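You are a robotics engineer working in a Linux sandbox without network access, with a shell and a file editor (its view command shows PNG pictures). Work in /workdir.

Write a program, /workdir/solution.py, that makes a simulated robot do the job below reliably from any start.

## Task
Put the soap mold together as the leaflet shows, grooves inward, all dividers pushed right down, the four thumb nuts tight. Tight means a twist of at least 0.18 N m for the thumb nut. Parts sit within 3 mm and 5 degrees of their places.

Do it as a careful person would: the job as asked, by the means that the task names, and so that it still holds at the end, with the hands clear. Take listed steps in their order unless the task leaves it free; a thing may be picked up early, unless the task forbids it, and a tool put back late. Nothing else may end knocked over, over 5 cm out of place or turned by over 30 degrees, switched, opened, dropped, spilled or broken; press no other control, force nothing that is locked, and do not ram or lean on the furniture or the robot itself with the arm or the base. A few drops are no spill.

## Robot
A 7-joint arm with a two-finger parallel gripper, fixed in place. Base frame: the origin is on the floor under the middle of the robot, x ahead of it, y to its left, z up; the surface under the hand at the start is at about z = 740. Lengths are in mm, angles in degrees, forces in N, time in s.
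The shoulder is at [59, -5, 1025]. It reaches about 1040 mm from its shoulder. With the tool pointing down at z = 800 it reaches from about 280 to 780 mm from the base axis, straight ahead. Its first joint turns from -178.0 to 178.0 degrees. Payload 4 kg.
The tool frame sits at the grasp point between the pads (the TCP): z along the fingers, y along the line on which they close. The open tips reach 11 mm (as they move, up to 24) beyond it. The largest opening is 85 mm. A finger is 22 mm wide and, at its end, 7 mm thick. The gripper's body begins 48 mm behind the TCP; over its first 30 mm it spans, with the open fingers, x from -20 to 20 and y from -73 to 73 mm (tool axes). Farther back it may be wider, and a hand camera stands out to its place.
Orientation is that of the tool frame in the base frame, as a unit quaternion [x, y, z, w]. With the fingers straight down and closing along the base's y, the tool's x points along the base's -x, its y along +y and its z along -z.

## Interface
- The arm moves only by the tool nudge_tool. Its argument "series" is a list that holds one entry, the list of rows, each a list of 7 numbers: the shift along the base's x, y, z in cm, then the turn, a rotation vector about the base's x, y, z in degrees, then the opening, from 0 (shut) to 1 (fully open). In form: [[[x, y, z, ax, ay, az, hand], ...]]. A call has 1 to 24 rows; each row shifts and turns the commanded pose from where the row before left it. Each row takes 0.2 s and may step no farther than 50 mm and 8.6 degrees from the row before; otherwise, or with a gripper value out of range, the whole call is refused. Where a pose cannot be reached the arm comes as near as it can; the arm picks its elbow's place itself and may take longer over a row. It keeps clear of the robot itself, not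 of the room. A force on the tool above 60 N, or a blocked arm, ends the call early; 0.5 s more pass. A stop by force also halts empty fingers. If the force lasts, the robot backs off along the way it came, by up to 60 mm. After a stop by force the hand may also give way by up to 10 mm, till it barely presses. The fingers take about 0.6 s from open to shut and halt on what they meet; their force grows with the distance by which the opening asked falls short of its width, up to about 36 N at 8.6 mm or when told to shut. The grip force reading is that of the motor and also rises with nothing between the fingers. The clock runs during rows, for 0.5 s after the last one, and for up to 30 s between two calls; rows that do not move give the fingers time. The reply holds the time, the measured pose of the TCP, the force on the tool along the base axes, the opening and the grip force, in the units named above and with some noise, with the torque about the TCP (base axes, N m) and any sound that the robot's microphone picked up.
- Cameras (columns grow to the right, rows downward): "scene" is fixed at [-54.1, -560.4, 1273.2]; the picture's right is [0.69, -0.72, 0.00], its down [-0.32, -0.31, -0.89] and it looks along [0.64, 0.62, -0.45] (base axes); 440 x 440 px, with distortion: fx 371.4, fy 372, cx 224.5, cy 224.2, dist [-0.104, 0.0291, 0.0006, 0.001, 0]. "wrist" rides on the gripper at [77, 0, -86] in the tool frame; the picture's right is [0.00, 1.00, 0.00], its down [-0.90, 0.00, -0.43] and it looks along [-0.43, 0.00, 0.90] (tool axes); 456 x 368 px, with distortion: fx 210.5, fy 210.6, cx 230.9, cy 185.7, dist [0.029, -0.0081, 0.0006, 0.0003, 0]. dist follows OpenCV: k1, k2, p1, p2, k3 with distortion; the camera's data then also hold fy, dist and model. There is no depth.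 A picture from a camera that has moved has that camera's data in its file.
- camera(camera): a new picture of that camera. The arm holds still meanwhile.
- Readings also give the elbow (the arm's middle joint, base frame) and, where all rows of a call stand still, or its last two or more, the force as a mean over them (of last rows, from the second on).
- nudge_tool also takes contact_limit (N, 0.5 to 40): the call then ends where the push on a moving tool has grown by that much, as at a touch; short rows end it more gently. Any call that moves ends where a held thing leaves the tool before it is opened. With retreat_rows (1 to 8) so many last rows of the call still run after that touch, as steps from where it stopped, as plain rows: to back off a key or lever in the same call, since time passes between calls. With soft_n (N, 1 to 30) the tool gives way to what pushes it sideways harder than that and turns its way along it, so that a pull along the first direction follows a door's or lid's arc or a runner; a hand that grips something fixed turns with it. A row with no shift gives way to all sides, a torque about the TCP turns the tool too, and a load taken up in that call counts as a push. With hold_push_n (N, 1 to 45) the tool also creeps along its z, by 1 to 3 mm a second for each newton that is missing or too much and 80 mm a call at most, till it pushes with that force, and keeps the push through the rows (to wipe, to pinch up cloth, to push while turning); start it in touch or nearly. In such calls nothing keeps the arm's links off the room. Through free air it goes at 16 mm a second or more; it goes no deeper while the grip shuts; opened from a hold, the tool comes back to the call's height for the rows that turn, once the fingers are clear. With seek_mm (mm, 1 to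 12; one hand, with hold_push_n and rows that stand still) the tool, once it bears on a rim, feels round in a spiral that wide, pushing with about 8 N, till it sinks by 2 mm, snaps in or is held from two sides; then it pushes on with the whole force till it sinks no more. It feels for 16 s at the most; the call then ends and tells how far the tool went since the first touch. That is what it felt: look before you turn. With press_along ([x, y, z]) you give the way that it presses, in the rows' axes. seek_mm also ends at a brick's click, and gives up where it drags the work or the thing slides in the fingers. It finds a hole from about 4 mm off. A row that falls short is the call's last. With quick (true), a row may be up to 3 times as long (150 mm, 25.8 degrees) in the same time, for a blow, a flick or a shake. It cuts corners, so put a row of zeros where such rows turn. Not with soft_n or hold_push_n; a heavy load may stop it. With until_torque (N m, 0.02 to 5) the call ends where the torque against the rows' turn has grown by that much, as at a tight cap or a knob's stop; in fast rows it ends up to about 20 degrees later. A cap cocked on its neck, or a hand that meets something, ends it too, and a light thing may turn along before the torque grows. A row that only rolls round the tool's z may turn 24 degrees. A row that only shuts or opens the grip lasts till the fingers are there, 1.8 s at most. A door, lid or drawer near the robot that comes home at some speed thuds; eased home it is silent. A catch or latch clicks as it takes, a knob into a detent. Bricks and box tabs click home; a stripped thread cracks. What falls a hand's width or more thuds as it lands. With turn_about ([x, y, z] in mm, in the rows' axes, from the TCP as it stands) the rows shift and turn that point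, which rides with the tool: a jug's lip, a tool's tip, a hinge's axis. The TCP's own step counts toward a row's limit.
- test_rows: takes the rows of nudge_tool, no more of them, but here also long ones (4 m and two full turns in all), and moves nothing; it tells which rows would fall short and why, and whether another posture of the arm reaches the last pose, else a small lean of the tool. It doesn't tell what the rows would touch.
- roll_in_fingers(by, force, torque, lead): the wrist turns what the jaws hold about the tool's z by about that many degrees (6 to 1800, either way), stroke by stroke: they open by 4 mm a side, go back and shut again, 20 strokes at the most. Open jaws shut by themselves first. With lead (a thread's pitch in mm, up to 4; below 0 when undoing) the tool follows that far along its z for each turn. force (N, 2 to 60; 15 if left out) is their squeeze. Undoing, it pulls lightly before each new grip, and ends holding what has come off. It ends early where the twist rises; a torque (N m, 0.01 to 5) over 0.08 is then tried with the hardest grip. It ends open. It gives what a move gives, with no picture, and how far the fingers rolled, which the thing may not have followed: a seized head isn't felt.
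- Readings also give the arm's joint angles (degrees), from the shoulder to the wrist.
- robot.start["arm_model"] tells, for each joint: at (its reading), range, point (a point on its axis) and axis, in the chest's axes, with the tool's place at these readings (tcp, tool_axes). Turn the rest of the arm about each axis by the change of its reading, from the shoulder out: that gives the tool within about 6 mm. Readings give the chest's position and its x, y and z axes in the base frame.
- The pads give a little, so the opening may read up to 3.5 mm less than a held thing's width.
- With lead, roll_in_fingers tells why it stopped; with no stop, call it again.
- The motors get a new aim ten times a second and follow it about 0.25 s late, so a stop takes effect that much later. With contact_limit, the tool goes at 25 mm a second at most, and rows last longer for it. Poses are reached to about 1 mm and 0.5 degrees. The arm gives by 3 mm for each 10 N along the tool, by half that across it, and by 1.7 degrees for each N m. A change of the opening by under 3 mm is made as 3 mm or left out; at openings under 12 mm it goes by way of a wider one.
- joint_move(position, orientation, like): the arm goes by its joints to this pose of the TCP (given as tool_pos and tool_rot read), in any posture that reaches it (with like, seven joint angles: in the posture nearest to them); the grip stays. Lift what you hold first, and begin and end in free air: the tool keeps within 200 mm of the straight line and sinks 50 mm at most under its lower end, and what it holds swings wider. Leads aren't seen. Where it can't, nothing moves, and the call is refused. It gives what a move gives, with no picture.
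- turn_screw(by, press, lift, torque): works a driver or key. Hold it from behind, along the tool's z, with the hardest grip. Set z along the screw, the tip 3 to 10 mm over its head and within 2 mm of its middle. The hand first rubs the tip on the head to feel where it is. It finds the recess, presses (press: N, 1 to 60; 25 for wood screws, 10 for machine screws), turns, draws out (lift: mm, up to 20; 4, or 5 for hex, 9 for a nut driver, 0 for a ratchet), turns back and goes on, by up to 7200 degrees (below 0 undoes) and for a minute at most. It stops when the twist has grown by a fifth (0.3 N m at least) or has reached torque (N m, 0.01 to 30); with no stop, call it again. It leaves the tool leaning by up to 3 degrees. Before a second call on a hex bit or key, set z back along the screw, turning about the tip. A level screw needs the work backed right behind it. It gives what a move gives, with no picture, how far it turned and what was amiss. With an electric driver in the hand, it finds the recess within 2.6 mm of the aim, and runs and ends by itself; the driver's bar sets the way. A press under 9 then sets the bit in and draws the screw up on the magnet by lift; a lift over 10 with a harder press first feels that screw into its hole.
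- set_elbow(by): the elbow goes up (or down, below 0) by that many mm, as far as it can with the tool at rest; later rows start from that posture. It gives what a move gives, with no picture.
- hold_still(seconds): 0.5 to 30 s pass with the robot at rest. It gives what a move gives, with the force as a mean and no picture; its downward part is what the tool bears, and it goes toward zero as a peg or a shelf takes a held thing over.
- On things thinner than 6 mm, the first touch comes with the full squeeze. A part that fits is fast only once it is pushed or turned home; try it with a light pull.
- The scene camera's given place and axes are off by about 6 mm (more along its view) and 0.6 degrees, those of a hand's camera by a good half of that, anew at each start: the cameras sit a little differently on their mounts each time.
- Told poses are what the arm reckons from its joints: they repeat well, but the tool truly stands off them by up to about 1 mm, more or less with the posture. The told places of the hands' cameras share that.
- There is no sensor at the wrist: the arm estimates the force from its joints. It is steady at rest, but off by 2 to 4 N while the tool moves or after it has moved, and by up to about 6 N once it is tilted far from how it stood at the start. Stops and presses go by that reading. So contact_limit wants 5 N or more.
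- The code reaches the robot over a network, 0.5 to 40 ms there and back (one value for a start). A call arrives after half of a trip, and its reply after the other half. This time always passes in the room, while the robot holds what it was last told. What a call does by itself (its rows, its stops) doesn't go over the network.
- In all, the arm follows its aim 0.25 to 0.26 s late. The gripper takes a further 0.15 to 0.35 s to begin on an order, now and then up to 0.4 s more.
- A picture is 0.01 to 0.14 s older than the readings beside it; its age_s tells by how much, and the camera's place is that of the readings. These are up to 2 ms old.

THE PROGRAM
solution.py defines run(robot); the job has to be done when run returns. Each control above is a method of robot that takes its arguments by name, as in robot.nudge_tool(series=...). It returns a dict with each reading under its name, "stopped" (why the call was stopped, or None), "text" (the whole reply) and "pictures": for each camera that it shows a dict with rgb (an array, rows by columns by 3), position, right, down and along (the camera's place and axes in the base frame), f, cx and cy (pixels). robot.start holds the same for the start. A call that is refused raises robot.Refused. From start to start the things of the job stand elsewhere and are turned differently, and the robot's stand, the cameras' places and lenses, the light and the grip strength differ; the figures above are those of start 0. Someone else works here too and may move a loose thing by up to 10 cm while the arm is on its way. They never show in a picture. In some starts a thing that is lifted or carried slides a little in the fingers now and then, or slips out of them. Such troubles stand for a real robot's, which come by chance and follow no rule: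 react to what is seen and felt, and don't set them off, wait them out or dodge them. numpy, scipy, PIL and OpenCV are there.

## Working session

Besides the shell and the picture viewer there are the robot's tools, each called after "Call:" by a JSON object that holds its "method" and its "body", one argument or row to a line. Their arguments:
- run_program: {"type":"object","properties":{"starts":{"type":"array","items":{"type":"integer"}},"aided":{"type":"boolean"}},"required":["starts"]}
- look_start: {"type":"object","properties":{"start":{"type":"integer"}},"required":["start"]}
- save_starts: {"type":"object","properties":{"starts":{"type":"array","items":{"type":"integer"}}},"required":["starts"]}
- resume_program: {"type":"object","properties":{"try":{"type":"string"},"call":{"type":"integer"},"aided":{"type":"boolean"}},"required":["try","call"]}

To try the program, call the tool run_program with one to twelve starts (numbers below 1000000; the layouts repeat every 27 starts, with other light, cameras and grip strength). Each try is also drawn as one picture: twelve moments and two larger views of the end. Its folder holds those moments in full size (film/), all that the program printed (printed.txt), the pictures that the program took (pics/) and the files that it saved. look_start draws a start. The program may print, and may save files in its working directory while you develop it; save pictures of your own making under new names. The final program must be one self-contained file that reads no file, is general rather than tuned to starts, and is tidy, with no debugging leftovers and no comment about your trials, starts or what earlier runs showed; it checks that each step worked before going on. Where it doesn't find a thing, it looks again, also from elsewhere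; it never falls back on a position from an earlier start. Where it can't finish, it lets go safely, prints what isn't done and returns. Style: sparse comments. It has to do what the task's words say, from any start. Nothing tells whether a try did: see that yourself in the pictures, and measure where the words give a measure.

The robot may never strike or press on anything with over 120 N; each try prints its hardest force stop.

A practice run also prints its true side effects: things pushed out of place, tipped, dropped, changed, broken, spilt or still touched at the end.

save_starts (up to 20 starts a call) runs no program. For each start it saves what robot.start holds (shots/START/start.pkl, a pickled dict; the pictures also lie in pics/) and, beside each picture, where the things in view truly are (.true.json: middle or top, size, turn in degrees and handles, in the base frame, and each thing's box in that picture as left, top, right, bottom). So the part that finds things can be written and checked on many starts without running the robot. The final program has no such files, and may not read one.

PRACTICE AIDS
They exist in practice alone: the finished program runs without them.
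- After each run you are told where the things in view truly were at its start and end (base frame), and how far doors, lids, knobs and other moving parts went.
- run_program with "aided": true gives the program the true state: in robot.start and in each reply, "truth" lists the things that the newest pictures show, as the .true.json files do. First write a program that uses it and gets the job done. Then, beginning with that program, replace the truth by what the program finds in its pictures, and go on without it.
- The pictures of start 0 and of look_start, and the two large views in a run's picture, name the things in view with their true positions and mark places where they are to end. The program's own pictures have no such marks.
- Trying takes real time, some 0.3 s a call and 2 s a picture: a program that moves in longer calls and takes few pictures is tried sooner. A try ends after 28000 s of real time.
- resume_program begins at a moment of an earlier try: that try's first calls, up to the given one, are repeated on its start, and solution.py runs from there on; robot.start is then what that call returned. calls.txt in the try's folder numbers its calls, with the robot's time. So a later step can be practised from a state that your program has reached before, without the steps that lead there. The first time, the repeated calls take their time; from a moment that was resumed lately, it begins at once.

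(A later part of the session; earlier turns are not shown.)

```bash
cd /workdir && cat dev/e10.py dev/t23.py dev/t22.py dev/vw.py dev/crop.py dev/sub.py dev/draw.py dev/pk.py; ls runs | tr '\n' ' '
```

```text
import random
def drop_test(job,seat,rng):
    arm=job.arm
    parts=[p for p in job.loose if p.shape is seat.shape]
    like=job.fetch(seat)
    # back down to 15 mm over the pick, then carry on as usual and open on the way
    arm.slide(-Z*25,step=15)
    goal=job.aim_of(seat,like) if seat.shape is SIDE or job.seats[3].part and seat.shape is LONG else job.base.T@seat.T
    T=shifted(goal,Z*100)@inv(job.grip)
    if abs(lean_and_roll(T)[1])>150: T=shifted(goal@HALF_TURN,Z*100)@inv(job.grip)
    path=[arm.aimed]
    for g in (shifted(arm.aimed,Z*25),raised(arm.aimed,TRAVEL_Z),raised(T,TRAVEL_Z)): path+=between(path[-1],g,45)
    path=path[1:24];k=rng.randint(0,min(len(path)-2,10))
    rows=[]
    for i,T in enumerate(path[:k+3]):
        row=np.round(difference(arm.aimed,T)/ROW_UNITS,2)
        arm.aimed=pose(arm.aimed[:3,3]+10*row[:3],turn(row[3:])@arm.aimed[:3,:3])
        rows.append([float(v) for v in (*row,(seat.shape.width+9)/85 if i>=k else 0)])
    arm.reading=arm.robot.nudge_tool(series=[rows]);arm.asked=seat.shape.width+9
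    if arm.reading['stopped']: arm.aimed=arm.T
    at=(arm.T@job.grip)[:3,3];job.held=None
    arm.move(raised(arm.aimed,TRAVEL_Z))
    n0=SPY[0].n
    for d in ((0,-60),(50,0),(0,60),(-50,0)): job.look_at(np.r_[at[:2]+d,770],1030)
    log('DROP',seat.shape.name,k,at,n0+1,[ (t['centre'],t['yaw'],t['tilt']) for t in SPY[0].truth if SH.get(t['name']) is seat.shape])
    keep_job(job,'drop%d'%(n0+1))

def run(robot):
    robot=Spy(robot); job=Job(robot)
    rng=random.Random(int(sum(robot.start['tool_pos'])*10))
    job.find_base(); job.survey()
    mode=MODES[min(MODES,key=lambda k:norm(np.array(k)-robot.start['tool_pos']))]
    def attempt(f,*a):
        for _ in range(2):
            try: return f(*a)
            except Trouble as e:
                log('TROUBLE',e)
                try: job.recover(e)
                except Trouble as e: log('TROUBLE',e)
    if mode=='nuts':
        for i in (0,1,9,10,11,12): attempt(job.fill,job.seats[i])
        for i in (11,12): attempt(job.tighten,job.seats[i])
    elif mode=='dividers':
        for i in range(4): attempt(job.fill,job.seats[i])
        for i in range(4,9): attempt(drop_test,job,job.seats[i],rng)
    else:
        for i in range(9): attempt(drop_test,job,job.seats[i],rng)
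    print('end')
exec(open('/workdir/dev/env.py').read())
LOGF[0]=True
run=sys.argv[1]
head=[l for l in open(run+'/log.txt')][:14]
for l in head:
    if 'cand' in l: print(l,end='')
for sel in ([1,2,3,4,5],[2,3,4,5]):
  for yaw0 in (-90,-88):
    vs=[loadv(run,n) for n in sel];m=vs[0].mount.copy();m0=m.copy();told=[v.hand for v in vs]
    for v in vs: v.mount=m
    t=[t for t in vs[-1].truth if t['name']=='mold base'][0]
    b=Part(BASE,flat(t['centre'][0],t['centre'][1],749,yaw0))
    fit(vs,[b],(20,20,.2,.05,.05,10),reaches=(10,7,4,3,2,1.5,1.5),mount_error=(4,4,4,.5,.5,.5))
    print(describe(b),untwist(inv(m0)@m))
    for v,T in zip(vs,told): print('   ',untwist(inv(T)@v.hand),[ (t['centre'],t['yaw']) for t in v.truth if t['name']=='mold base'])
import glob,re,sys,numpy as np,collections
np.set_printoptions(precision=2,suppress=True,linewidth=200)
ok=collections.defaultdict(list);bad=[];cnt=collections.defaultdict(list)
for f in sorted(sum((glob.glob('runs/%s_*/log.txt'%r) for r in sys.argv[1:]),[])):
    if '019_start5' in f: continue
    cur={};nf=0
    for l in open(f):
        m=re.search(r'found (\w+)',l)
        if m: shape=m.group(1)
        m=re.search(r'gripped.* w [\d.]+ ([\d.]+)',l)
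        if m: g=float(m.group(1))
        m=re.search(r'feel ([\d.]+) (\d) (\S+) \[(.*?)\] lag \[(.*?)\] F \[(.*?)\]',l)
        if m:
            i=int(m.group(2));lag=np.array(m.group(5).split(),float);F=np.array(m.group(6).split(),float)
            k=(m.group(1),i)
            if m.group(3)=='-3.3': cur[k]=[];nf+=1
            cur.setdefault(k,[]).append((lag[i],lag[i]-lag[1-i],F[2]))
        if ' press level' in l and float(l.split('level')[1].split()[0])<1.5:
            for j,(k,v) in enumerate(cur.items()): ok[shape,j%2].append((g,*np.max(v,0)))
            cnt[shape].append(nf);cur={};nf=0
        if 'FAILED' in l:
            bad.append((f[5:16],shape,g,nf,[np.round(np.array(v)[:,:2],1).tolist() for v in cur.values()]));cur={};nf=0
for k,v in sorted(ok.items()):
    v=np.array(v);print(k,len(v),'lag',np.percentile(v[:,1],[50,90,100]),'diff',np.percentile(v[:,2],[50,75,90,100]),'Fz',np.percentile(v[:,3],[50,90,100]))
for k,v in cnt.items(): print(k,sorted(v))
for b in bad: print(*b)
import sys,pickle,cv2,glob
sys.path.insert(0,'/workdir/dev')
from pk import sheet
# vw.py cols scale run:n,n,n ...
ims=[];lab=[]
for a in sys.argv[3:]:
    r,ns=a.split(':');r=glob.glob('/workdir/runs/*'+r)[0]
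    for n in ns.split(','): ims.append(cv2.imdecode(pickle.load(open('%s/v%03d.pkl'%(r,int(n)),'rb'))['jpg'],1));lab.append(r.split('/')[-1]+' '+n)
sheet(ims,'/workdir/v/a.png',int(sys.argv[1]),float(sys.argv[2]),lab)
# crop.py run:n,n x,y,z half zoom : crops around a world point
exec(open('/workdir/dev/env.py').read())
ims=[];lab=[]
half,zoom=int(sys.argv[1]),float(sys.argv[2])
for a in sys.argv[3:]:
    r,ns,p=a.split(':');r=glob.glob('runs/*'+r)[0];p=np.array(p.split(','),float)
    for n in ns.split(','):
        v=loadv(r,int(n));uv=v.project(p[None])[0][0].astype(int)
        im=cv2.copyMakeBorder(v.rgb,200,200,200,200,cv2.BORDER_CONSTANT)[uv[1]+200-half:uv[1]+200+half,uv[0]+200-half:uv[0]+200+half]
        im=(255*(im/255)**0.6).astype(np.uint8)
        ims.append(cv2.resize(im,None,fx=zoom,fy=zoom,interpolation=cv2.INTER_CUBIC));lab.append(r[-7:]+' '+n)
sheet(ims,'v/a.png',min(len(ims),4),1,lab)
def sub(a,b,f='50_job'):
    f='/workdir/src/%s.py'%f
    s=open(f).read(); assert s.count(a)==1,(f,s.count(a),a); open(f,'w').write(s.replace(a,b,1))
def between(a,b,new,f='50_job'):
    f='/workdir/src/%s.py'%f
    s=open(f).read(); i=s.index(a); j=s.index(b,i) if b else len(s); open(f,'w').write(s[:i]+new+s[j:])
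np.set_printoptions(precision=2,suppress=True,linewidth=200)
def show(p,tag=''):
    R=turn(-Z*yaw_of(p.T))@p.T[:3,:3]
    print(tag,p.shape.name,p.T[:3,3],'yaw %.2f'%yaw_of(p.T),'rp',rotvec(R)[:2],'sup %.2f/%d'%(p.support,p.seen),'sd',p.spread)
def overlay(v,parts,k=2,scene=None):
    im=cv2.resize(np.clip(255*(v.rgb/255)**.8,0,255).astype(np.uint8),None,fx=k,fy=k,interpolation=cv2.INTER_CUBIC)
    for p in parts:
        _,_,uv,n=v.outline(p,scene or parts)
        if not len(uv): continue
        o,s=v.edges(uv,n,1.5)
        for q,a,b in zip(uv,o,s):
            cv2.circle(im,tuple(int(x) for x in np.round(((q+.5)*k-.5)*16)),16,(0,255,0) if abs(a)<.75 and b>.8 else (255,0,255),-1,cv2.LINE_AA,4)
    return im
import sys,pickle,numpy as np
from PIL import Image,ImageDraw
def load(f):
    r=pickle.load(open(f,'rb')); p=dict(list(r['pictures'].values())[0]); p['reading']=r.get('reading'); return p
def sheet(ims,out,cols=3,scale=1.0,labels=None,crop=None):
    ims=[Image.fromarray(np.asarray(i).astype(np.uint8)) for i in ims]
    if crop: ims=[i.crop(crop) for i in ims]
    ims=[im.resize((int(im.width*scale),int(im.height*scale)),Image.BICUBIC) for im in ims]
    w=max(i.width for i in ims);h=max(i.height for i in ims)
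    W=Image.new('RGB',(w*min(cols,len(ims)),h*((len(ims)+cols-1)//cols)))
    for i,im in enumerate(ims):
        if labels: ImageDraw.Draw(im).text((3,3),str(labels[i]),fill=(255,0,255))
        W.paste(im,((i%cols)*w,(i//cols)*h))
    W.save(out)
if __name__=='__main__':
    run,out,cols,scale=sys.argv[1:5]
    sheet([load('%s/p_%s.pkl'%(run,n))['rgb'] for n in sys.argv[5:]],out,int(cols),float(scale),sys.argv[5:])
002_start1 004_start0 005_start0 006_start0 007_start0 008_start1 009_start22 010_start0 010_start1 010_start10 010_start11 010_start2 010_start3 010_start4 010_start5 010_start6 010_start7 010_start8 010_start9 011_start11 011_start6 011_start9 012_start11 012_start19 012_start4 012_start6 012_start9 013_start1 013_start11 013_start19 013_start4 013_start6 013_start9 014_start10 014_start22 014_start6 014_start7 015_start1 015_start10 015_start14 015_start22 016_start1 016_start10 016_start14 016_start22 017_start13 017_start14 017_start16 017_start18 017_start19 017_start2 017_start20 017_start21 017_start4 017_start7 018_start13 019_start10 019_start11 019_start12 019_start14 019_start15 019_start17 019_start3 019_start4 019_start5 019_start6 019_start8 019_start9 
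```

```bash
cd /workdir && python3 dev/t22.py 017 019 | cut -c1-330; grep -n "=== seat\|FAILED\|RETRY" runs/019_start6/log.txt | head -30
```

```text
('batten', 0) 52 lag [0.2  0.97 1.58] diff [0.27 0.64 0.99 1.59] Fz [0.7  2.29 3.7 ]
('batten', 1) 52 lag [0.48 1.26 1.52] diff [0.97 1.29 1.66 2.22] Fz [0.6 2.4 3.9]
('cross', 0) 30 lag [0.27 0.68 1.1 ] diff [0.34 0.7  0.76 1.36] Fz [0.4  1.75 2.8 ]
('cross', 1) 30 lag [0.26 0.99 1.21] diff [0.33 0.86 1.18 1.52] Fz [0.8  1.71 2.  ]
('end', 0) 26 lag [0.15 0.71 1.59] diff [0.28 0.89 1.25 1.76] Fz [-0.15  0.9   1.6 ]
('end', 1) 26 lag [0.31 0.8  1.16] diff [0.39 0.77 1.27 1.5 ] Fz [0.1  1.35 1.9 ]
('long', 0) 20 lag [-0.03  0.54  1.09] diff [0.04 0.68 1.03 1.4 ] Fz [0.6  1.32 2.7 ]
('long', 1) 20 lag [0.42 1.02 1.26] diff [0.52 1.02 1.76 2.11] Fz [0.5  1.63 2.1 ]
('side', 0) 64 lag [0.18 0.71 1.16] diff [0.64 1.23 2.04 3.02] Fz [-1.    0.37  1.1 ]
('side', 1) 64 lag [0.4  1.16 1.5 ] diff [0.69 1.32 2.06 2.56] Fz [-1.3 -0.1  1.3]
side [4, 4, 4, 4, 4, 4, 4, 4, 4, 4, 4, 4, 4, 4, 4, 4, 4, 4, 4, 4, 4, 4, 4, 4, 4, 4, 4, 4, 5, 5, 10, 20]
end [2, 2, 2, 2, 2, 2, 2, 2, 2, 2, 2, 2, 2, 2, 2, 2, 2, 2, 2, 2, 2, 2, 2, 3, 6, 8]
long [2, 2, 2, 2, 2, 2, 2, 2, 2, 2, 2, 2, 2, 2, 2, 2, 2, 2, 2, 3]
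cross [2, 2, 2, 2, 2, 2, 2, 2, 2, 2, 2, 2, 2, 2, 2, 2, 2, 2, 2, 2, 2, 2, 2, 2, 2, 2, 2, 3, 3, 3]
batten [4, 4, 4, 4, 4, 4, 4, 4, 4, 4, 4, 4, 4, 4, 5, 5, 6, 7, 7, 8, 8, 9, 10, 12, 20, 26]
017_start18 end 23.7 2 [[[-0.4, 0.3], [0.3, 0.2]], [[0.3, 0.4], [0.3, -0.4]]]
017_start18 cross 20.2 0 []
017_start2/ batten 44.5 34 [[[0.8, 0.5], [0.4, 0.9]], [[-0.8, 0.3], [0.6, 0.7]], [[0.4, 0.6], [1.0, 0.3]], [[1.4, 2.4], [2.6, 3.3]]]
017_start20 batten 41.1 34 [[[-0.2, -1.2], [-0.4, -1.3]], [[0.7, 0.8], [0.8, 1.2]], [[-0.5, -1.6], [0.2, -1.4]], [[2.4, 2.6]]]
017_start21 cross 28.7 2 [[[-0.3, -0.0], [0.4, 0.1]], [[0.6, 0.6], [0.9, 1.0]]]
017_start21 batten 31.7 36 [[[0.4, 0.3], [0.3, 0.1]], [[0.3, 1.3], [-0.4, -0.0]], [[0.7, -0.3], [1.4, -0.5]], [[1.8, 3.4]]]
017_start4/ end 25.5 2 [[[-0.4, -0.1], [-0.4, -0.8]], [[0.5, 1.4], [0.7, 0.7]]]
017_start4/ end 24.7 11 [[[-0.7, -0.5], [0.2, -0.2]], [[0.8, 0.6], [1.0, 0.8]]]
017_start4/ long 21.9 12 [[[-0.0, -0.2], [0.1, -0.4]], [[1.6, 2.4], [3.5, 3.5]]]
017_start7/ batten 40.0 34 [[[0.5, -0.4], [-0.1, -1.4]], [[1.0, 1.0], [1.0, 1.1]], [[1.1, -0.4], [0.4, -1.0]], [[2.3, 3.2]]]
019_start6/ end 22.6 2 [[[-0.7, -0.5], [0.0, 0.1]], [[1.5, 1.5], [0.9, 0.7]]]
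019_start6/ end 22.6 2 [[[1.0, 1.4], [1.0, 1.2]], [[-1.0, -0.7], [-0.8, -0.8]]]
019_start6/ end 22.6 2 [[[0.5, 0.4], [0.3, 1.1]], [[0.8, 0.5], [0.7, 0.4]]]
019_start6/ end 22.6 2 [[[1.0, 1.4], [0.7, 1.4]], [[-0.1, -0.1], [-0.6, -0.6]]]
019_start6/ end 22.8 7 [[[-0.4, -1.2], [0.3, -0.3]], [[1.3, 1.3], [0.9, 1.1]]]
234: 378    FAILED {'name': 'mold end', 'centre': [590.0, 77.0, 814.0], 'size': [173.0, 10.0, 45.0], 'yaw': -1.0, 'tilt': 14, 'foot_top_z': [771.0, 856.0]} mine [589.71  76.73 810.78]
254: 417    FAILED {'name': 'mold end', 'centre': [590.0, 76.0, 821.0], 'size': [173.0, 10.0, 45.0], 'yaw': -1.0, 'tilt': 9, 'foot_top_z': [785.0, 857.0]} mine [591.35  76.26 818.34]
276: 468    FAILED {'name': 'mold end', 'centre': [591.0, 76.0, 812.0], 'size': [173.0, 10.0, 45.0], 'yaw': -1.0, 'tilt': 16, 'foot_top_z': [767.0, 857.0]} mine [593.01  76.26 807.75]
296: 511    FAILED {'name': 'mold end', 'centre': [592.0, 76.0, 811.0], 'size': [173.0, 10.0, 45.0], 'yaw': -1.0, 'tilt': 15, 'foot_top_z': [767.0, 856.0]} mine [594.39  76.5  807.44]
344: 594    FAILED {'name': 'mold end', 'centre': [596.0, 74.0, 822.0], 'size': [173.0, 10.0, 45.0], 'yaw': 0.0, 'tilt': 9, 'foot_top_z': [786.0, 857.0]} mine [596.07  74.56 818.92]
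```

```bash
cd /workdir && sed -n 195,400p runs/019_start6/log.txt | grep -v "view\|TEXT" | cut -c1-170
```

```text
 317     feel 45.0 0 -3.3 [-1.2  0. ] lag [ 0.36 -0.38] F [ 1.4 -0.4  1.3]
 317     feel 45.0 0 -6.0 [-1.2  0. ] lag [ 0.06 -0.27] F [ 1.4  1.2 -0.4]
 319     step 33.0 lag [-0.54 -0.87] F [0.7 0.4 0.7]
 323     sink (0, 0) level -0.0 lag [4.16 3.83] F [ 0.3 -1.5  8.6]
 324     press level -0.3 lag [ 8.87 10.61] F [-1.9 -2.5 16.9]
 332   track mold [591.  192.  749.2] yaw -91.26 rp [0.1 0.1] sup 0.79/1601 | true d [-1.1 -0.1  0.2] yaw -91 tilt 0 moved [ 0.92  0.51  0.08  0.12  0.12 -0.1 ]
 332    base base [590.8 192.7 749.1] yaw -91.08 rp [0. 0.] sup 0.72/384 | true d [-1.2  0.7  0.1] yaw -91 tilt 0
 332    high 0.4/0.91 -1.0/0.95 0.9/0.81
 337    LAG [-0.73 -0.87 -3.81  0.04  0.21  0.23]
 339   near end [622.5 549.1 747.8] yaw -0.38 rp [0.8 1. ] sup 0.64/322 | true d [-0.1  0.8 -0.7] yaw 0 tilt 0
 339     cand end [622.9 547.7 747. ] yaw -0.44 rp [0.7 0.4] sup 0.50/324 | true d [ 0.  -0.6 -1.5] yaw 0 tilt 0
 339     cand end [650.  549.3 745.6] yaw 178.43 rp [-0.8 -0.9] sup 0.37/296 | true d [27.3  1.  -2.9] yaw 0 tilt 0
 339     cand end [593.1 550.5 746.5] yaw -2.03 rp [0.3 1.9] sup 0.33/242 | true d [-29.2   2.4  -2. ] yaw 0 tilt 0
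 339     cand end [675.4 547.5 743.6] yaw -1.24 rp [-0.6 -0.1] sup 0.43/215 | true d [52.3 -0.2 -4.9] yaw 0 tilt 0
 339     cand end [569.5 548.7 746.5] yaw -2.53 rp [-0.3 -1.6] sup 0.35/281 | true d [-54.1   0.9  -2. ] yaw 0 tilt 0
 339   level end [623.  548.3 748.9] yaw -0.30 rp [0. 0.] sup 0.73/304 | true d [0.  0.3 0.4] yaw 0 tilt 0 0.3
 339   plan [ -3.4    0.    38.33   0.   -20.     0.  ] 26.0 0 False
 342   above end [623.2 548.9 749.5] yaw -0.33 rp [0. 0.] sup 0.89/86 | true d [0.2 0.9 1. ] yaw 0 tilt 0
 342   found end [623.3 548.9 749.1] yaw -0.30 rp [ 0.1 -0. ] sup 0.79/390 | true d [0.3 0.9 0.6] yaw 0 tilt 0
 347   gripped [620.3 548.8 787.4] err [ 0.37 -0.06 -0.05] [-0.16  0.08  0.17] F [1.8, -1.4, -0.9] [0.27, 0.32, 0.29] w 10.0 22.6 
 352    true {'name': 'mold end', 'centre': [588.0, 89.0, 879.0], 'size': [173.0, 10.0, 45.0], 'yaw': -1.0, 'tilt': 0, 'foot_top_z': [856.0, 901.0]} mine [588.89  88.93 8
 352   stayed mold [591.6 194.  749.1] yaw -91.09 rp [0. 0.] sup 0.84/267 | true d [-0.4  2.   0.1] yaw -91 tilt 0 moved [-1.38  0.79  0.03  0.01  0.   -0.  ]
 356    settle [-0.69  0.27  0.14 -0.03  0.11  0.1 ] slid -0.2 F [ 0.1  0.  11. ]
 362     feel 45.0 0 -3.3 [-1.2  0. ] lag [-0.67 -0.14] F [1.3 0.  1.5]
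 363     feel 45.0 0 -6.0 [-1.2  0. ] lag [ 0.05 -0.05] F [ 2.1 -1.4  0.8]
 365     feel 45.0 1 -3.3 [1.2 0. ] lag [0.02 1.54] F [4.1 0.1 2.3]
 366     feel 45.0 1 -6.0 [1.2 0. ] lag [0.25 0.93] F [7.  0.1 0.4]
 367     step 33.0 lag [1.02 1.36] F [5.8 1.  1.5]
 370     sink (0, 0) level 26.8 lag [0. 0.] F [ 2.1  2.1 -1.8]
 372     sink (0, 0.6) level 27.0 lag [0. 0.] F [ 1.2  0.4 -0.4]
 375     sink (0, -0.6) level 19.8 lag [0. 0.] F [1.7 1.3 0.3]
 378     sink (0.7, 0) level 21.2 lag [0. 0.] F [-0.2  1.5  2.6]
 378    FAILED {'name': 'mold end', 'centre': [590.0, 77.0, 814.0], 'size': [173.0, 10.0, 45.0], 'yaw': -1.0, 'tilt': 14, 'foot_top_z': [771.0, 856.0]} mine [589.71  76.7
 383   track mold [592.1 191.9 748.9] yaw -91.26 rp [-0.1  0.1] sup 0.64/1859 | true d [ 0.1 -0.2 -0.1] yaw -91 tilt 0 moved [ 0.77  1.33 -0.16 -0.08  0.05 -0.18]
 383    base base [592.8 192.2 748.9] yaw -91.23 rp [-0. -0.] sup 0.86/424 | true d [ 0.8  0.2 -0.1] yaw -91 tilt 0
 383    high 1.9/0.82 0.3/0.85 0.5/0.89
 391    settle [ 0.33  1.36  2.47  0.01 -0.07  0.09] slid -2.7 F [-2.1 -2.6 12. ]
 397    true {'name': 'mold end', 'centre': [588.0, 89.0, 878.0], 'size': [173.0, 10.0, 45.0], 'yaw': -1.0, 'tilt': 1, 'foot_top_z': [855.0, 901.0]} mine [589.69  89.4  8
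 397   stayed mold [593.4 193.4 748.9] yaw -91.10 rp [-0.  0.] sup 0.88/345 | true d [ 1.4  1.4 -0.1] yaw -91 tilt 0 moved [-1.22  0.56  0.   -0.03  0.01  0.13]
 402     feel 45.0 1 -3.3 [1.2 0. ] lag [-0.32  1.05] F [ 3.1 -1.4  2.8]
 403     feel 45.0 1 -6.0 [1.2 0. ] lag [-0.24  0.98] F [ 3.9 -1.2  2.7]
 406     feel 45.0 0 -3.3 [-1.2  0. ] lag [-0.97 -0.26] F [ 1.2 -0.8  0.1]
 406     feel 45.0 0 -6.0 [-1.2  0. ] lag [-0.82 -0.01] F [ 1.   0.4 -0.5]
 408     step 33.0 lag [-0.17  1.32] F [1.9 0.1 1.6]
 410     sink (0, 0) level 28.7 lag [0. 0.] F [ 1.   0.9 -0.4]
 413     sink (0, 0.6) level 28.9 lag [0. 0.] F [-1.4  0.2  0.6]
 415     sink (0, -0.6) level 29.2 lag [0. 0.] F [-3.5  0.6  1. ]
 417     sink (0.7, 0) level 28.9 lag [0. 0.] F [-1.1  1.1  0.3]
 417    FAILED {'name': 'mold end', 'centre': [590.0, 76.0, 821.0], 'size': [173.0, 10.0, 45.0], 'yaw': -1.0, 'tilt': 9, 'foot_top_z': [785.0, 857.0]} mine [591.35  76.26
 423   track mold [593.5 191.7 748.8] yaw -90.81 rp [-0.1  0.1] sup 0.63/1839 | true d [-0.4 -0.4 -0.2] yaw -90 tilt 0 moved [ 0.46  0.75 -0.17 -0.07  0.08  0.42]
 423    base base [594.3 192.  748.9] yaw -90.72 rp [-0. -0.] sup 0.84/457 | true d [ 0.3  0.  -0.1] yaw -90 tilt 0
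 423    high 1.6/0.83 0.6/0.88 0.3/0.92
 432    settle [0.46 2.85 2.31 0.12 0.08 0.45] slid -5.0 F [-0.7 -0.8 12.6]
 437    REGRIP 10.0
 441    settle [-0.22  0.79  0.4   0.22 -0.33 -0.11] slid 0.3 F [-2.2 -2.6 12.5]
 447    true {'name': 'mold end', 'centre': [589.0, 89.0, 878.0], 'size': [173.0, 10.0, 45.0], 'yaw': -1.0, 'tilt': 0, 'foot_top_z': [855.0, 901.0]} mine [592.24  89.4  8
 447   stayed mold [594.9 193.  749. ] yaw -90.61 rp [-0.  0.] sup 0.91/345 | true d [ 1.  1. -0.] yaw -90 tilt 0 moved [-0.96  0.64  0.02 -0.03  0.02  0.11]
 452     feel 45.0 0 -3.3 [-1.2  0. ] lag [0.53 0.08] F [ 0.6  0.4 -0.1]
 452     feel 45.0 0 -6.0 [-1.2  0. ] lag [ 0.34 -0.73] F [0.9 0.4 0.7]
 455     feel 45.0 1 -3.3 [1.2 0. ] lag [0.23 0.75] F [1.5 0.5 2.8]
 455     feel 45.0 1 -6.0 [1.2 0. ] lag [0.3  0.69] F [3.5 1.5 3.2]
 457     step 33.0 lag [-0.18  0.55] F [3.3 2.5 2.3]
 460     sink (0, 0) level 25.4 lag [0. 0.] F [ 1.7  1.4 -0.7]
 463     sink (0, 0.6) level 18.9 lag [0. 0.] F [-0.7  0.3  0.7]
 465     sink (0, -0.6) level 18.4 lag [0. 0.] F [ 1.5 -0.7 -1. ]
 468     sink (0.7, 0) level 18.3 lag [0. 0.] F [0.8 0.4 0.2]
 468    FAILED {'name': 'mold end', 'centre': [591.0, 76.0, 812.0], 'size': [173.0, 10.0, 45.0], 'yaw': -1.0, 'tilt': 16, 'foot_top_z': [767.0, 857.0]} mine [593.01  76.2
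 474   track mold [594.6 191.3 749. ] yaw -90.53 rp [-0.1 -0. ] sup 0.68/1860 | true d [ 0.7 -0.7  0. ] yaw -90 tilt 0 moved [ 0.79  0.37  0.08 -0.09 -0.02  0.19]
 474    base base [594.5 192.2 748.9] yaw -90.64 rp [-0. -0.] sup 0.83/369 | true d [ 0.5  0.2 -0.1] yaw -90 tilt 0
 474    high 0.3/0.78 -0.2/0.88 -0.5/0.89
 484    settle [ 1.01 -0.27  2.8   0.24 -0.17 -0.1 ] slid -2.5 F [-1.  -0.5 11.2]
 490    true {'name': 'mold end', 'centre': [589.0, 89.0, 879.0], 'size': [173.0, 10.0, 45.0], 'yaw': -1.0, 'tilt': 0, 'foot_top_z': [856.0, 901.0]} mine [592.83  89.46 8
 490   stayed mold [594.8 192.9 749. ] yaw -90.52 rp [-0.  0.] sup 0.86/291 | true d [ 0.8  0.9 -0. ] yaw -90 tilt 0 moved [-0.74  0.22  0.01 -0.03  0.01  0.12]
 495     feel 45.0 1 -3.3 [1.2 0. ] lag [-0.46  0.99] F [ 1.2 -1.8  0.5]
 495     feel 45.0 1 -6.0 [1.2 0. ] lag [-0.61  0.74] F [ 2.5 -0.3  2. ]
 498     feel 45.0 0 -3.3 [-1.2  0. ] lag [-0.06  0.06] F [ 2.  -0.2  0.1]
 499     feel 45.0 0 -6.0 [-1.2  0. ] lag [-0.61 -0.01] F [1.4 1.  0.3]
 500     step 33.0 lag [-0.07  1.22] F [ 0.8 -2.1  3.1]
 504     sink (0, 0) level 18.4 lag [0. 0.] F [1.2 1.2 2.1]
 506     sink (0, 0.6) level 18.3 lag [0. 0.] F [ 1.1 -1.3  0.6]
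 508     sink (0, -0.6) level 18.1 lag [0. 0.] F [0.8 0.9 1.9]
 511     sink (0.7, 0) level 18.0 lag [0. 0.] F [1.4 0.1 3.1]
 511    FAILED {'name': 'mold end', 'centre': [592.0, 76.0, 811.0], 'size': [173.0, 10.0, 45.0], 'yaw': -1.0, 'tilt': 15, 'foot_top_z': [767.0, 856.0]} mine [594.39  76.5
 516   track mold [594.8 191.3 748.9] yaw -90.52 rp [-0.  0.] sup 0.67/1849 | true d [ 0.8 -0.7 -0.1] yaw -90 tilt 0 moved [ 0.87  0.28 -0.01 -0.03  0.02  0.12]
 516    base base [594.6 191.7 748.9] yaw -90.68 rp [-0. -0.] sup 0.81/385 | true d [ 0.6 -0.3 -0.1] yaw -90 tilt 0
 516    high 0.4/0.78 -0.4/0.88 0.3/0.90
 516 TROUBLE the end does not go in
 523   laid down [619.9 548.9 783. ] err [-0.47  0.04 -1.98] [ 0.04 -0.16  0.32] F [0.6, 1.1, 3.3] [0.06, -0.21, 0.12] w 10.0 22.9 
 534   track mold [593.8 191.4 749.1] yaw -90.71 rp [ 0.  -0.1] sup 0.70/1614 | true d [-0.2 -0.5  0.1] yaw -90 tilt 0 moved [ 0.27 -0.8   0.13  0.01 -0.08 -0.03]
 534    base base [594.5 191.8 748.9] yaw -90.77 rp [-0.  0.] sup 0.90/378 | true d [ 0.5 -0.2 -0.1] yaw -90 tilt 0
 534    high 1.4/0.92 0.1/0.94 1.3/0.85
 539    LAG [ 0.37 -1.07 -4.21  0.01 -0.14  0.19]
 541   near end [622.9 549.2 747.5] yaw -0.03 rp [ 0.3 -0.8] sup 0.50/234 | true d [ 5.6  0.1 -1. ] yaw 0 tilt 0
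 541     cand end [617.5 548.7 746.6] yaw -0.46 rp [ 0.3 -0.3] sup 0.75/247 | true d [ 0.3 -0.4 -1.9] yaw 0 tilt 0
 541     cand end [643.8 548.8 745.6] yaw 178.53 rp [ 0.4 -0.3] sup 0.37/241 | true d [26.9 -0.  -2.9] yaw 0 tilt 0
 541     cand end [593.2 549.  746.8] yaw -1.48 rp [-1.7  1.8] sup 0.32/246 | true d [-23.1   0.6  -1.7] yaw 0 tilt 0
 541     cand end [671.4 547.9 748. ] yaw -1.94 rp [-0.3 -2.2] sup 0.43/214 | true d [53.5 -0.9 -0.5] yaw 0 tilt 0
 541     cand end [565.7 549.4 746.1] yaw -1.24 rp [ 0.  -1.2] sup 0.39/216 | true d [-51.8   0.4  -2.4] yaw 0 tilt 0
 541   level end [617.1 548.7 748.7] yaw -0.33 rp [0. 0.] sup 0.75/246 | true d [ 0.1 -0.3  0.2] yaw 0 tilt 0 0.3
 541   plan [ -3.4    0.    38.33   0.   -20.     0.  ] 26.0 0 False
 544   above end [617.4 549.5 748.9] yaw -0.40 rp [ 0. -0.] sup 0.90/87 | true d [0.4 0.5 0.4] yaw 0 tilt 0
 544   found end [617.4 549.5 748.6] yaw -0.36 rp [0.1 0. ] sup 0.80/333 | true d [0.4 0.5 0.1] yaw 0 tilt 0
 549   gripped [615.  548.9 786.8] err [ 0.98 -0.58 -0.16] [-0.05 -0.15  0.36] F [2.0, -1.1, 0.0] [-0.22, 0.05, -0.18] w 10.0 22.8 
 555    true {'name': 'mold end', 'centre': [592.0, 89.0, 878.0], 'size': [173.0, 10.0, 45.0], 'yaw': -1.0, 'tilt': 0, 'foot_top_z': [855.0, 900.0]} mine [592.15  89.51 8
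 555   stayed mold [595.5 193.1 748.9] yaw -90.69 rp [-0.  0.] sup 0.91/351 | true d [ 1.5  1.1 -0.1] yaw -90 tilt 0 moved [-1.32  1.02  0.01 -0.02  0.01  0.08]
 560    settle [-0.94 -0.7   0.41 -0.28  0.58 -0.13] slid -0.6 F [ 1.5  0.4 10.4]
 565     feel 45.0 0 -3.3 [-1.2  0. ] lag [-0.4   0.78] F [ 1.3 -0.1 -1.2]
 566     feel 45.0 0 -6.0 [-1.2  0. ] lag [0.27 0.53] F [0.5 1.1 0.1]
 569     feel 45.0 1 -3.3 [1.2 0. ] lag [-0.27  3.01] F [-1.9  0.1  3.2]
 571     feel 45.0 1 -3.3 [2.  0.5] lag [0.16 2.01] F [-2.4 -1.2  2. ]
 574     feel 45.0 1 -3.3 [ 2.  -0.5] lag [-0.36  2.11] F [-2.3  0.8  3. ]
 576     feel 45.0 1 -3.3 [3. 0.] lag [-0.6   1.95] F [-3.   0.5  2.6]
 579     feel 45.0 1 -3.3 [2.2 2. ] lag [-0.22  1.59] F [-0.4 -2.   2.3]
 579     feel 45.0 1 -6.0 [2.2 2. ] lag [0.32 2.03] F [-0.6 -0.8  2.7]
 582     feel 45.0 1 -3.3 [ 2.2 -2. ] lag [0.05 1.32] F [3.7 1.2 2.7]
 583     feel 45.0 1 -6.0 [ 2.2 -2. ] lag [-0.17  0.93] F [3.1 0.8 3.3]
 584     step 33.0 lag [1.03 2.13] F [4.9 0.3 1.8]
 587     sink (0, 0) level 29.0 lag [0. 0.] F [-1.9  1.8 -0.4]
 590     sink (0, 0.6) level 29.0 lag [0. 0.] F [-3.2  0.3  0.6]
 592     sink (0, -0.6) level 29.1 lag [0. 0.] F [-2.5  0.1  0.1]
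 594     sink (0.7, 0) level 29.6 lag [0. 0.] F [-2.9  1.5  1.1]
 594    FAILED {'name': 'mold end', 'centre': [596.0, 74.0, 822.0], 'size': [173.0, 10.0, 45.0], 'yaw': 0.0, 'tilt': 9, 'foot_top_z': [786.0, 857.0]} mine [596.07  74.56 
 600   track mold [596.2 190.8 748.8] yaw -90.22 rp [-0.   0.2] sup 0.61/1864 | true d [-1.7 -0.3 -0.2] yaw -89 tilt 0 moved [ 0.94  1.77 -0.03 -0.03  0.15  0.55]
 600    base base [596.4 191.  748.9] yaw -90.24 rp [-0.  0.] sup 0.60/494 | true d [-1.6 -0.  -0.1] yaw -89 tilt 0
 600    high 1.6/0.87 0.2/0.48 -0.4/0.94
 609    settle [ 0.04  1.1   2.63 -0.03  0.04  0.33] slid -3.4 F [-1.4 -1.  12.4]
 615    true {'name': 'mold end', 'centre': [595.0, 89.0, 879.0], 'size': [173.0, 10.0, 45.0], 'yaw': 0.0, 'tilt': 0, 'foot_top_z': [856.0, 901.0]} mine [596.22  89.2  87
 615   stayed mold [598.  190.8 749. ] yaw -89.28 rp [-0.  0.] sup 0.77/309 | true d [ 0.1 -0.2 -0. ] yaw -89 tilt 0 moved [ 0.14  1.64  0.01 -0.02  0.    0.96]
 621     feel 45.0 1 -3.3 [1.2 0. ] lag [1.25 1.92] F [4.3 1.  1.5]
 623     feel 45.0 1 -3.3 [2.  0.5] lag [0.58 2.34] F [ 0.9  3.2 -0.4]
 626     feel 45.0 1 -3.3 [ 2.  -0.5] lag [0.82 1.74] F [ 4.2 -0.2 -1.5]
 628     feel 45.0 1 -3.3 [3. 0.] lag [0.49 1.65] F [ 0.3  0.  -0.7]
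 631     feel 45.0 1 -3.3 [2.2 2. ] lag [0.67 1.88] F [2.3 2.  0.7]
 634     feel 45.0 1 -3.3 [ 2.2 -2. ] lag [0.76 2.36] F [ 1.5 -1.4  2.4]
 636     feel 45.0 1 -3.3 [4.  0.5] lag [0.25 1.3 ] F [ 2.5 -1.  -1.1]
 637     feel 45.0 1 -6.0 [4.  0.5] lag [0.34 1.59] F [ 1.4 -1.5 -0.7]
 639     feel 45.0 0 -3.3 [1.6 0. ] lag [0.78 0.82] F [ 2.3  0.6 -1.3]
 640     feel 45.0 0 -6.0 [1.6 0. ] lag [0.75 1.62] F [ 2.3 -1.6 -0.8]
 641     step 33.0 lag [0.75 1.62] F [ 0.6 -1.4  1.7]
 646     sink (0, 0) level -0.5 lag [3.96 3.07] F [0.9 0.2 4.3]
 647     press level -0.9 lag [10.35  8.91] F [-3.3 -0.9 16.1]
 654   track mold [596.5 191.3 749. ] yaw -90.02 rp [-0.   0.2] sup 0.58/1843 | true d [-1.5  0.1 -0. ] yaw -89 tilt 0 moved [-0.31  0.08  0.05 -0.03  0.19  0.22]
 654    base base [596.3 191.6 749. ] yaw -89.86 rp [-0.  0.] sup 0.53/337 | true d [-1.7  0.6  0. ] yaw -89 tilt 0
 654    high 0.8/0.84 1.5/0.90 0.4/0.89 -0.4/0.54
 659   near long divider [623.2  -5.4 747.6] yaw -0.25 rp [0.3 0.5] sup 0.86/387 | true d [-0.6  1.5 -0.9] yaw 0 tilt 0
 659   level long divider [623.4  -5.6 748.7] yaw -0.23 rp [0.1 0. ] sup 0.80/374 | true d [-0.6  1.4  0.2] yaw 0 tilt 0 0.3
 659   plan [ 0.    0.   36.16  0.    0.    0.  ] 20.0 0 False
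 661   above long divider [624.3  -6.3 749. ] yaw -0.36 rp [0.1 0. ] sup 0.87/134 | true d [0.3 0.7 0.5] yaw 0 tilt 0
 661   found long divider [623.7  -6.2 748.6] yaw -0.34 rp [0.1 0. ] sup 0.82/516 | true d [-0.3  0.7  0.1] yaw 0 tilt 0
 666   gripped [623.5  -6.1 785.3] err [-0.17  0.21  0.57] [0.01 0.32 0.23] F [1.4, 0.3, -1.0] [-0.19, 0.18, 0.06] w 4.0 20.1 
 679 DROP long divider 6 [623.98  68.61 879.27] 81 [([607.0, 31.0, 798.0], 20.0, 90), ([625.0, -45.0, 771.0], 0.0, 0)]
 683   near long divider [622.3 -43.9 747.6] yaw -0.36 rp [0.4 0.5] sup 0.78/390 | true d [-2.5  0.9 -0.9] yaw 0 tilt 0
 683   level long divider [623.2 -44.2 748.8] yaw -0.32 rp [0.1 0. ] sup 0.79/384 | true d [-1.8  0.8  0.3] yaw 0 tilt 0 0.3
 683   plan [ 0.    0.   36.16  0.    0.    0.  ] 20.0 0 False
 685   above long divider [624.  -43.9 748.9] yaw -0.43 rp [ 0.1 -0. ] sup 0.88/137 | true d [-1.   1.1  0.4] yaw 0 tilt 0
 685   found long divider [623.9 -43.8 748.1] yaw -0.40 rp [ 0.1 -0. ] sup 0.90/517 | true d [-1.1  1.1 -0.4] yaw 0 tilt 0
 690   gripped [623.6 -43.9 785. ] err [-0.26  0.01  0.71] [-0.01  0.23  0.29] F [1.2, -1.2, -1.0] [0.01, 0.23, 0.25] w 4.0 19.8 
 703 DROP long divider 10 [584.81 122.59 879.13] 88 [([607.0, 31.0, 798.0], 20.0, 90), ([582.0, 131.0, 805.0], 42.0, 90)]
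```

```bash
cd /workdir && for s in 2 20 21 7; do n=$(grep -n "FAILED.*batten" runs/017_start$s/log.txt | head -1 | cut -d: -f1); echo "--- $s"; sed -n "$((n-52)),$((n+24))p" runs/017_start$s/log.txt | grep -v "view\|TEXT" | cut -c1-150 | awk '{ if ($0 ~ /feel 6.0/) {c++; if (c>7 && c<29) next}; print}' | sed 's/  */ /g' | head -44; done
```

```text
--- 2
 613 feel 6.0 1 -3.3 [1.3 2.25] lag [-0.5 1.57] F [ 0.1 -4.1 3.6]
 614 feel 6.0 1 -5.0 [1.3 2.25] lag [0.29 2.55] F [ 0.1 -3.9 5.4]
 617 feel 6.0 1 -3.3 [-2.6 0. ] lag [1.14 1.59] F [ 6.3 -2.1 3.5]
 617 feel 6.0 1 -5.0 [-2.6 0. ] lag [1.15 3.3 ] F [ 5.2 -1.7 3.6]
 620 feel 6.0 1 -3.3 [ 1.3 -2.25] lag [0.22 1.39] F [-0.6 0. 2.1]
 621 feel 6.0 1 -5.0 [ 1.3 -2.25] lag [0.7 2.76] F [-0.7 -0.3 3.9]
 623 feel 6.0 1 -3.3 [3.48 0.93] lag [-0.25 1.73] F [-2.6 -2.6 2.7]
 656 FAILED {'name': 'clamp batten', 'centre': [633.0, 218.0, 819.0], 'size': [34.0, 204.0, 10.0], 'yaw': -88.0, 'tilt': 1, 'foot_top_z': [813.0, 8
 662 track mold [637.4 88.1 749.2] yaw -87.92 rp [0.1 0.3] sup 0.64/2849 | true d [ 0.4 -2.1 0.2] yaw 92 tilt 0 moved [ 0.98 -0.63 0.18 0.06 0.
 662 base base [638.5 88.8 748.9] yaw -87.95 rp [-0. -0.] sup 0.64/413 | true d [ 1.5 -1.2 -0.1] yaw 92 tilt 0
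 662 high 0.7/0.75 -0.6/0.86 -0.1/0.73 0.3/0.79 0.6/0.93 -0.1/0.80 0.0/0.76 -0.5/0.92 -0.0/0.85
 666 true {'name': 'clamp batten', 'centre': [635.0, 153.0, 838.0], 'size': [34.0, 204.0, 10.0], 'yaw': -88.0, 'tilt': 2, 'foot_top_z': [829.0, 847
 666 stayed mold [637.4 88.8 749. ] yaw -87.91 rp [0. 0.] sup 0.81/529 | true d [ 0.4 -1.2 -0. ] yaw 92 tilt 0 moved [ 0. -1.13 0.05 0.03 0.02
 670 settle [ 0.16 0.76 -0.72 0.04 -0.15 0.3 ] slid -3.9 F [-1.6 -2.8 11.8]
--- 20
 712 feel 6.0 1 -3.3 [ 0.65 -1.13] lag [0.44 2.07] F [-1.1 0.1 3. ]
 714 feel 6.0 1 -3.3 [2.08 1.2 ] lag [0.91 1.91] F [-2.6 -1.2 3.7]
 717 feel 6.0 1 -3.3 [-2.08 1.2 ] lag [0.65 1.92] F [5. 0.6 1.5]
 719 feel 6.0 1 -3.3 [-0. -2.4] lag [0.39 1.93] F [0. 2.4 3.7]
 722 feel 6.0 1 -3.3 [0. 2.4] lag [0.73 2.2 ] F [-1.2 -2.9 1.2]
 724 feel 6.0 1 -3.3 [-2.08 -1.2 ] lag [0.72 2.04] F [4.4 1.9 3. ]
 727 feel 6.0 1 -3.3 [ 2.08 -1.2 ] lag [0.86 1.94] F [-2.2 1.2 4.1]
 772 FAILED {'name': 'clamp batten', 'centre': [614.0, 275.0, 817.0], 'size': [34.0, 204.0, 10.0], 'yaw': 90.0, 'tilt': 0, 'foot_top_z': [812.0, 82
 779 track mold [616.6 145.5 748.9] yaw -89.52 rp [-0.1 -0. ] sup 0.75/2774 | true d [ 2.7 -0.5 -0.1] yaw -90 tilt 0 moved [ 0.23 1.13 -0.08 -0.08 
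 779 base base [616. 145.8 749.1] yaw -89.52 rp [-0. -0.] sup 0.84/345 | true d [ 2. -0.2 0.1] yaw -90 tilt 0
 779 high 0.3/0.87 -0.6/0.87 -0.7/0.89 0.3/0.82 -1.7/0.81 -0.6/0.85 -0.5/0.90 -0.9/0.96 0.0/0.93
 784 true {'name': 'clamp batten', 'centre': [614.0, 211.0, 832.0], 'size': [34.0, 204.0, 10.0], 'yaw': 90.0, 'tilt': 3, 'foot_top_z': [822.0, 842.
 784 stayed mold [615.7 146.3 749.1] yaw -89.43 rp [-0. 0.] sup 0.89/535 | true d [1.8 0.3 0.1] yaw -90 tilt 0 moved [-0.46 -0.26 0.04 -0.03 0.01
 788 settle [ 0.01 -1.04 -7.39 -0.12 0.03 0.17] slid 5.6 F [-2.9 1. 13.4]
--- 21
 785 feel 6.0 0 -3.3 [-2.73 -1.2 ] lag [ 2.37 -1.25] F [-2.1 -1.6 3.7]
 787 feel 6.0 0 -3.3 [-3.25 0. ] lag [ 2.3 -1.39] F [-2.7 -1.1 4.1]
 790 feel 6.0 0 -3.3 [0.65 2.25] lag [1.53 0.23] F [ 2.6 -0.2 2.7]
 790 feel 6.0 0 -5.0 [0.65 2.25] lag [2.4 0.14] F [ 2.5 -0.1 3.9]
 793 feel 6.0 0 -3.3 [ 0.65 -2.25] lag [1.62 0.14] F [ 0.8 -4.7 1.4]
 795 feel 6.0 0 -3.3 [-1.95 2.25] lag [ 1.62 -0.28] F [-0.2 -1.7 2.3]
 798 feel 6.0 0 -3.3 [1.95 0. ] lag [1.75 0.61] F [ 3.9 -2.3 3.1]
 834 FAILED {'name': 'clamp batten', 'centre': [637.0, -33.0, 817.0], 'size': [34.0, 204.0, 10.0], 'yaw': -89.0, 'tilt': 0, 'foot_top_z': [812.0, 8
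 839 track mold [634.5 96.8 749.2] yaw -88.06 rp [-0.1 -0. ] sup 0.76/2317 | true d [0.6 1.8 0.2] yaw -89 tilt 0 moved [-1.14 0.82 0.19 -0.13 -0.
 839 base base [634.3 96.5 749. ] yaw -88.23 rp [0. 0.] sup 0.77/209 | true d [0.3 1.5 0. ] yaw -89 tilt 0
 839 high 0.6/0.89 0.1/0.93 1.9/0.69 -0.4/0.81 -0.2/0.91 0.4/0.86 0.0/0.82 -2.0/0.95 -0.9/0.96 0.5/0.94
 843 true {'name': 'clamp batten', 'centre': [635.0, 33.0, 832.0], 'size': [34.0, 204.0, 10.0], 'yaw': -88.0, 'tilt': 2, 'foot_top_z': [824.0, 840.
 843 stayed mold [634.3 95.6 749.1] yaw -88.29 rp [-0. 0.] sup 0.86/495 | true d [0.3 0.6 0.1] yaw -89 tilt 0 moved [ 0.86 -0.01 0.05 -0.01 0.02
 846 settle [-0.04 0.86 -6.33 -0.01 0. -0.08] slid 6.3 F [ 0.1 -2.4 9.7]
--- 7
 812 feel 6.0 1 -3.3 [-1.3 2.25] lag [0.21 2.36] F [5.8 0.8 1.9]
 815 feel 6.0 1 -3.3 [-1.3 -2.25] lag [0.36 2.61] F [4. 5.2 2.2]
 817 feel 6.0 1 -3.3 [1.3 2.25] lag [1.64 2.55] F [0. 1.7 4.5]
 820 feel 6.0 1 -3.3 [-2.6 0. ] lag [0.54 2.04] F [ 2.8 -0.3 4.9]
 822 feel 6.0 1 -3.3 [ 1.3 -2.25] lag [0.45 2.12] F [1. 3.4 2.7]
 825 feel 6.0 1 -3.3 [3.48 0.93] lag [-1.42 2.55] F [-1.9 -0.1 2. ]
 827 feel 6.0 1 -3.3 [0.93 3.48] lag [0.12 2.44] F [ 0.1 -2.9 2.8]
 852 FAILED {'name': 'clamp batten', 'centre': [591.0, 64.0, 820.0], 'size': [34.0, 204.0, 10.0], 'yaw': -90.0, 'tilt': 2, 'foot_top_z': [812.0, 82
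 857 track mold [589.8 192.9 749. ] yaw -89.69 rp [0.1 0. ] sup 0.65/2260 | true d [-1.3 -1.2 0. ] yaw -90 tilt 0 moved [ 1.6 -0.74 0.07 0.09 0
 857 base base [590. 192.7 749. ] yaw -89.81 rp [0. 0.] sup 0.45/112 | true d [-1. -1.3 -0. ] yaw -90 tilt 0
 857 high 0.7/0.75 -0.6/0.80 0.5/0.68 -0.5/0.60 -0.2/0.81 -0.9/0.79 0.8/0.78 -0.4/0.70 1.8/0.69 -0.7/0.73
 861 true {'name': 'clamp batten', 'centre': [591.0, 128.0, 840.0], 'size': [34.0, 204.0, 10.0], 'yaw': -90.0, 'tilt': 3, 'foot_top_z': [829.0, 851
 861 stayed mold [590.4 192.4 749. ] yaw -90.02 rp [-0. 0.] sup 0.68/555 | true d [-0.6 -1.6 0. ] yaw -90 tilt 0 moved [ 0.32 0.48 0.03 -0.01 0
```

```bash
cd /workdir && for f in runs/01[3-9]_*/log.txt; do grep -n -B6 "slipped out\|left the tool" $f | grep -E "gripped|found|left the tool|RETRY|TROUBLE" | sed "s|^|$(echo $f | cut -d/ -f2) |" | sed 's/  */ /g' | cut -c1-150; done | head -70; grep -h DROP runs/019_*/log.txt | wc -l
```

```text
013_start19 237: 318 RETRY the end slipped out of the fingers
013_start19 238: 318 TROUBLE the end slipped out of the fingers
014_start7 377- 622 found cross divider [ 615.1 -118.5 749. ] yaw 0.07 rp [0. 0.] sup 0.88/359 | true d [ 0.1 -0.5 0.5] yaw 0 tilt 0
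014_start7 378- 627 gripped [ 614.3 -118.7 785.2] err [-0.79 -0.2 0.04] [ 0.09 -0.01 0.04] F [-0.9, 1.5, 0.1] [0.0, 0.01, 0.03] w 4.0 35.1 
014_start7 379: 630 STOP stopped in row 8: the held thing left the tool; the commanded pose is now the measured one
014_start7 380- 630 RETRY the arm was stopped on its way
014_start7 381: 632 TROUBLE the cross divider slipped out of the fingers
017_start16 1267-1300 found nut [536. 487.4 749.2] yaw -0.00 rp [ 0. -0.] sup 0.95/154 | true d [0. 0.4 0.7] yaw -170 tilt 0
017_start16 1271-1305 gripped [536.2 486.9 774.6] err [ 0.16 -0.47 -0.09] [-0. 0.23 -0.11] F [0.3, -0.6, 0.7] [0.07, -0.15, 0.12] w 27.6 43.9 
017_start16 1273:1308 STOP stopped in row 9: the held thing left the tool; the commanded pose is now the measured one
017_start16 1276:1308 TEXT stopped in row 9: the held thing left the tool; the commanded pose is now the measured one
017_start16 1277:1308 RETRY a part slipped out of the fingers
017_start18 586- 430 found cross divider [ 565.7 -129.2 748.3] yaw -0.49 rp [ 0.1 -0. ] sup 0.88/350 | true d [ 0.7 0.8 -0.2] yaw 0 tilt 0
017_start18 590- 435 gripped [ 565.8 -129.4 784.2] err [ 0.08 -0.14 -0.24] [-0.28 -0.11 0.03] F [0.1, -1.2, -0.3] [-0.26, 0.18, 0.07] w 4.0 20.3 
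017_start18 591: 436 STOP stopped in row 4: the held thing left the tool; the commanded pose is now the measured one
017_start18 593: 436 TEXT stopped in row 4: the held thing left the tool; the commanded pose is now the measured one
017_start18 594: 436 RETRY a part slipped out of the fingers
017_start20 698- 529 found cross divider [ 666.5 -168.6 748.7] yaw -0.17 rp [0. 0.] sup 0.89/413 | true d [ 1.5 -0.6 0.2] yaw 0 tilt 0
017_start20 702- 534 gripped [ 665.6 -168.9 784.2] err [-0.94 -0.3 -0.63] [-0. -0.13 -0.29] F [-1.5, 1.3, 0.2] [-0.18, -0.18, 0.08] w 4.0 37.4 
017_start20 703: 535 STOP stopped in row 4: the held thing left the tool; the commanded pose is now the measured one
017_start20 705: 535 TEXT stopped in row 4: the held thing left the tool; the commanded pose is now the measured one
017_start20 706: 535 RETRY a part slipped out of the fingers
017_start7 289- 213 found side [615. 450.2 748.5] yaw 0.07 rp [ 0. -0.] sup 0.78/421 | true d [ 0. -0.8 -0. ] yaw 0 tilt 0
017_start7 293- 218 gripped [648.6 449.8 785. ] err [-0.01 -0.44 -0.66] [0.2 0.25 0.18] F [1.0, 0.1, 1.0] [0.13, 0.21, 0.09] w 20.0 39.8 
017_start7 294: 219 STOP stopped in row 4: the held thing left the tool; the commanded pose is now the measured one
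017_start7 296: 219 TEXT stopped in row 4: the held thing left the tool; the commanded pose is now the measured one
017_start7 297: 219 RETRY a part slipped out of the fingers
017_start7 940- 663 found batten [608.4 676.4 739.7] yaw 166.23 rp [-0.9 1.2] sup 0.79/407 | true d [-0.7 -0.7 -0.3] yaw 76 tilt 0
017_start7 945: 668 STOP stopped in row 1: the held thing left the tool; the commanded pose is now the measured one
017_start7 948: 668 TEXT stopped in row 1: the held thing left the tool; the commanded pose is now the measured one
017_start7 949: 668 RETRY a part slipped out of the fingers
019_start4 73- 57 found side [514.9 396. 748.4] yaw 179.66 rp [-0. 0.] sup 0.81/429 | true d [-0.1 -0. -0.1] yaw -180 tilt 0
019_start4 74- 61 gripped [550.1 395.6 784.5] err [ 0.25 -0.17 0.53] [ 0.09 -0.1 0.11] F [0.1, -0.1, -0.3] [0.16, -0.06, -0.03] w 20.0 24.8 
019_start4 75: 64 STOP stopped in row 5: the held thing left the tool; the commanded pose is now the measured one
019_start4 77: 64 TROUBLE a part slipped out of the fingers
019_start5 247- 359 found end [565.1 405.3 749.2] yaw -178.95 rp [-0. -0.] sup 0.86/435 | true d [ 0.1 -0.7 0.7] yaw 180 tilt 0
019_start5 248- 364 gripped [564.6 406.1 784.9] err [-0.46 0.81 -0.23] [-0.02 0.11 -0.36] F [1.5, 3.2, 3.0] [-0.04, 0.16, -0.05] w 10.1 28.6 
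019_start5 249: 366 STOP stopped in row 4: the held thing left the tool; the commanded pose is now the measured one
019_start5 250: 366 TROUBLE a part slipped out of the fingers
64
```

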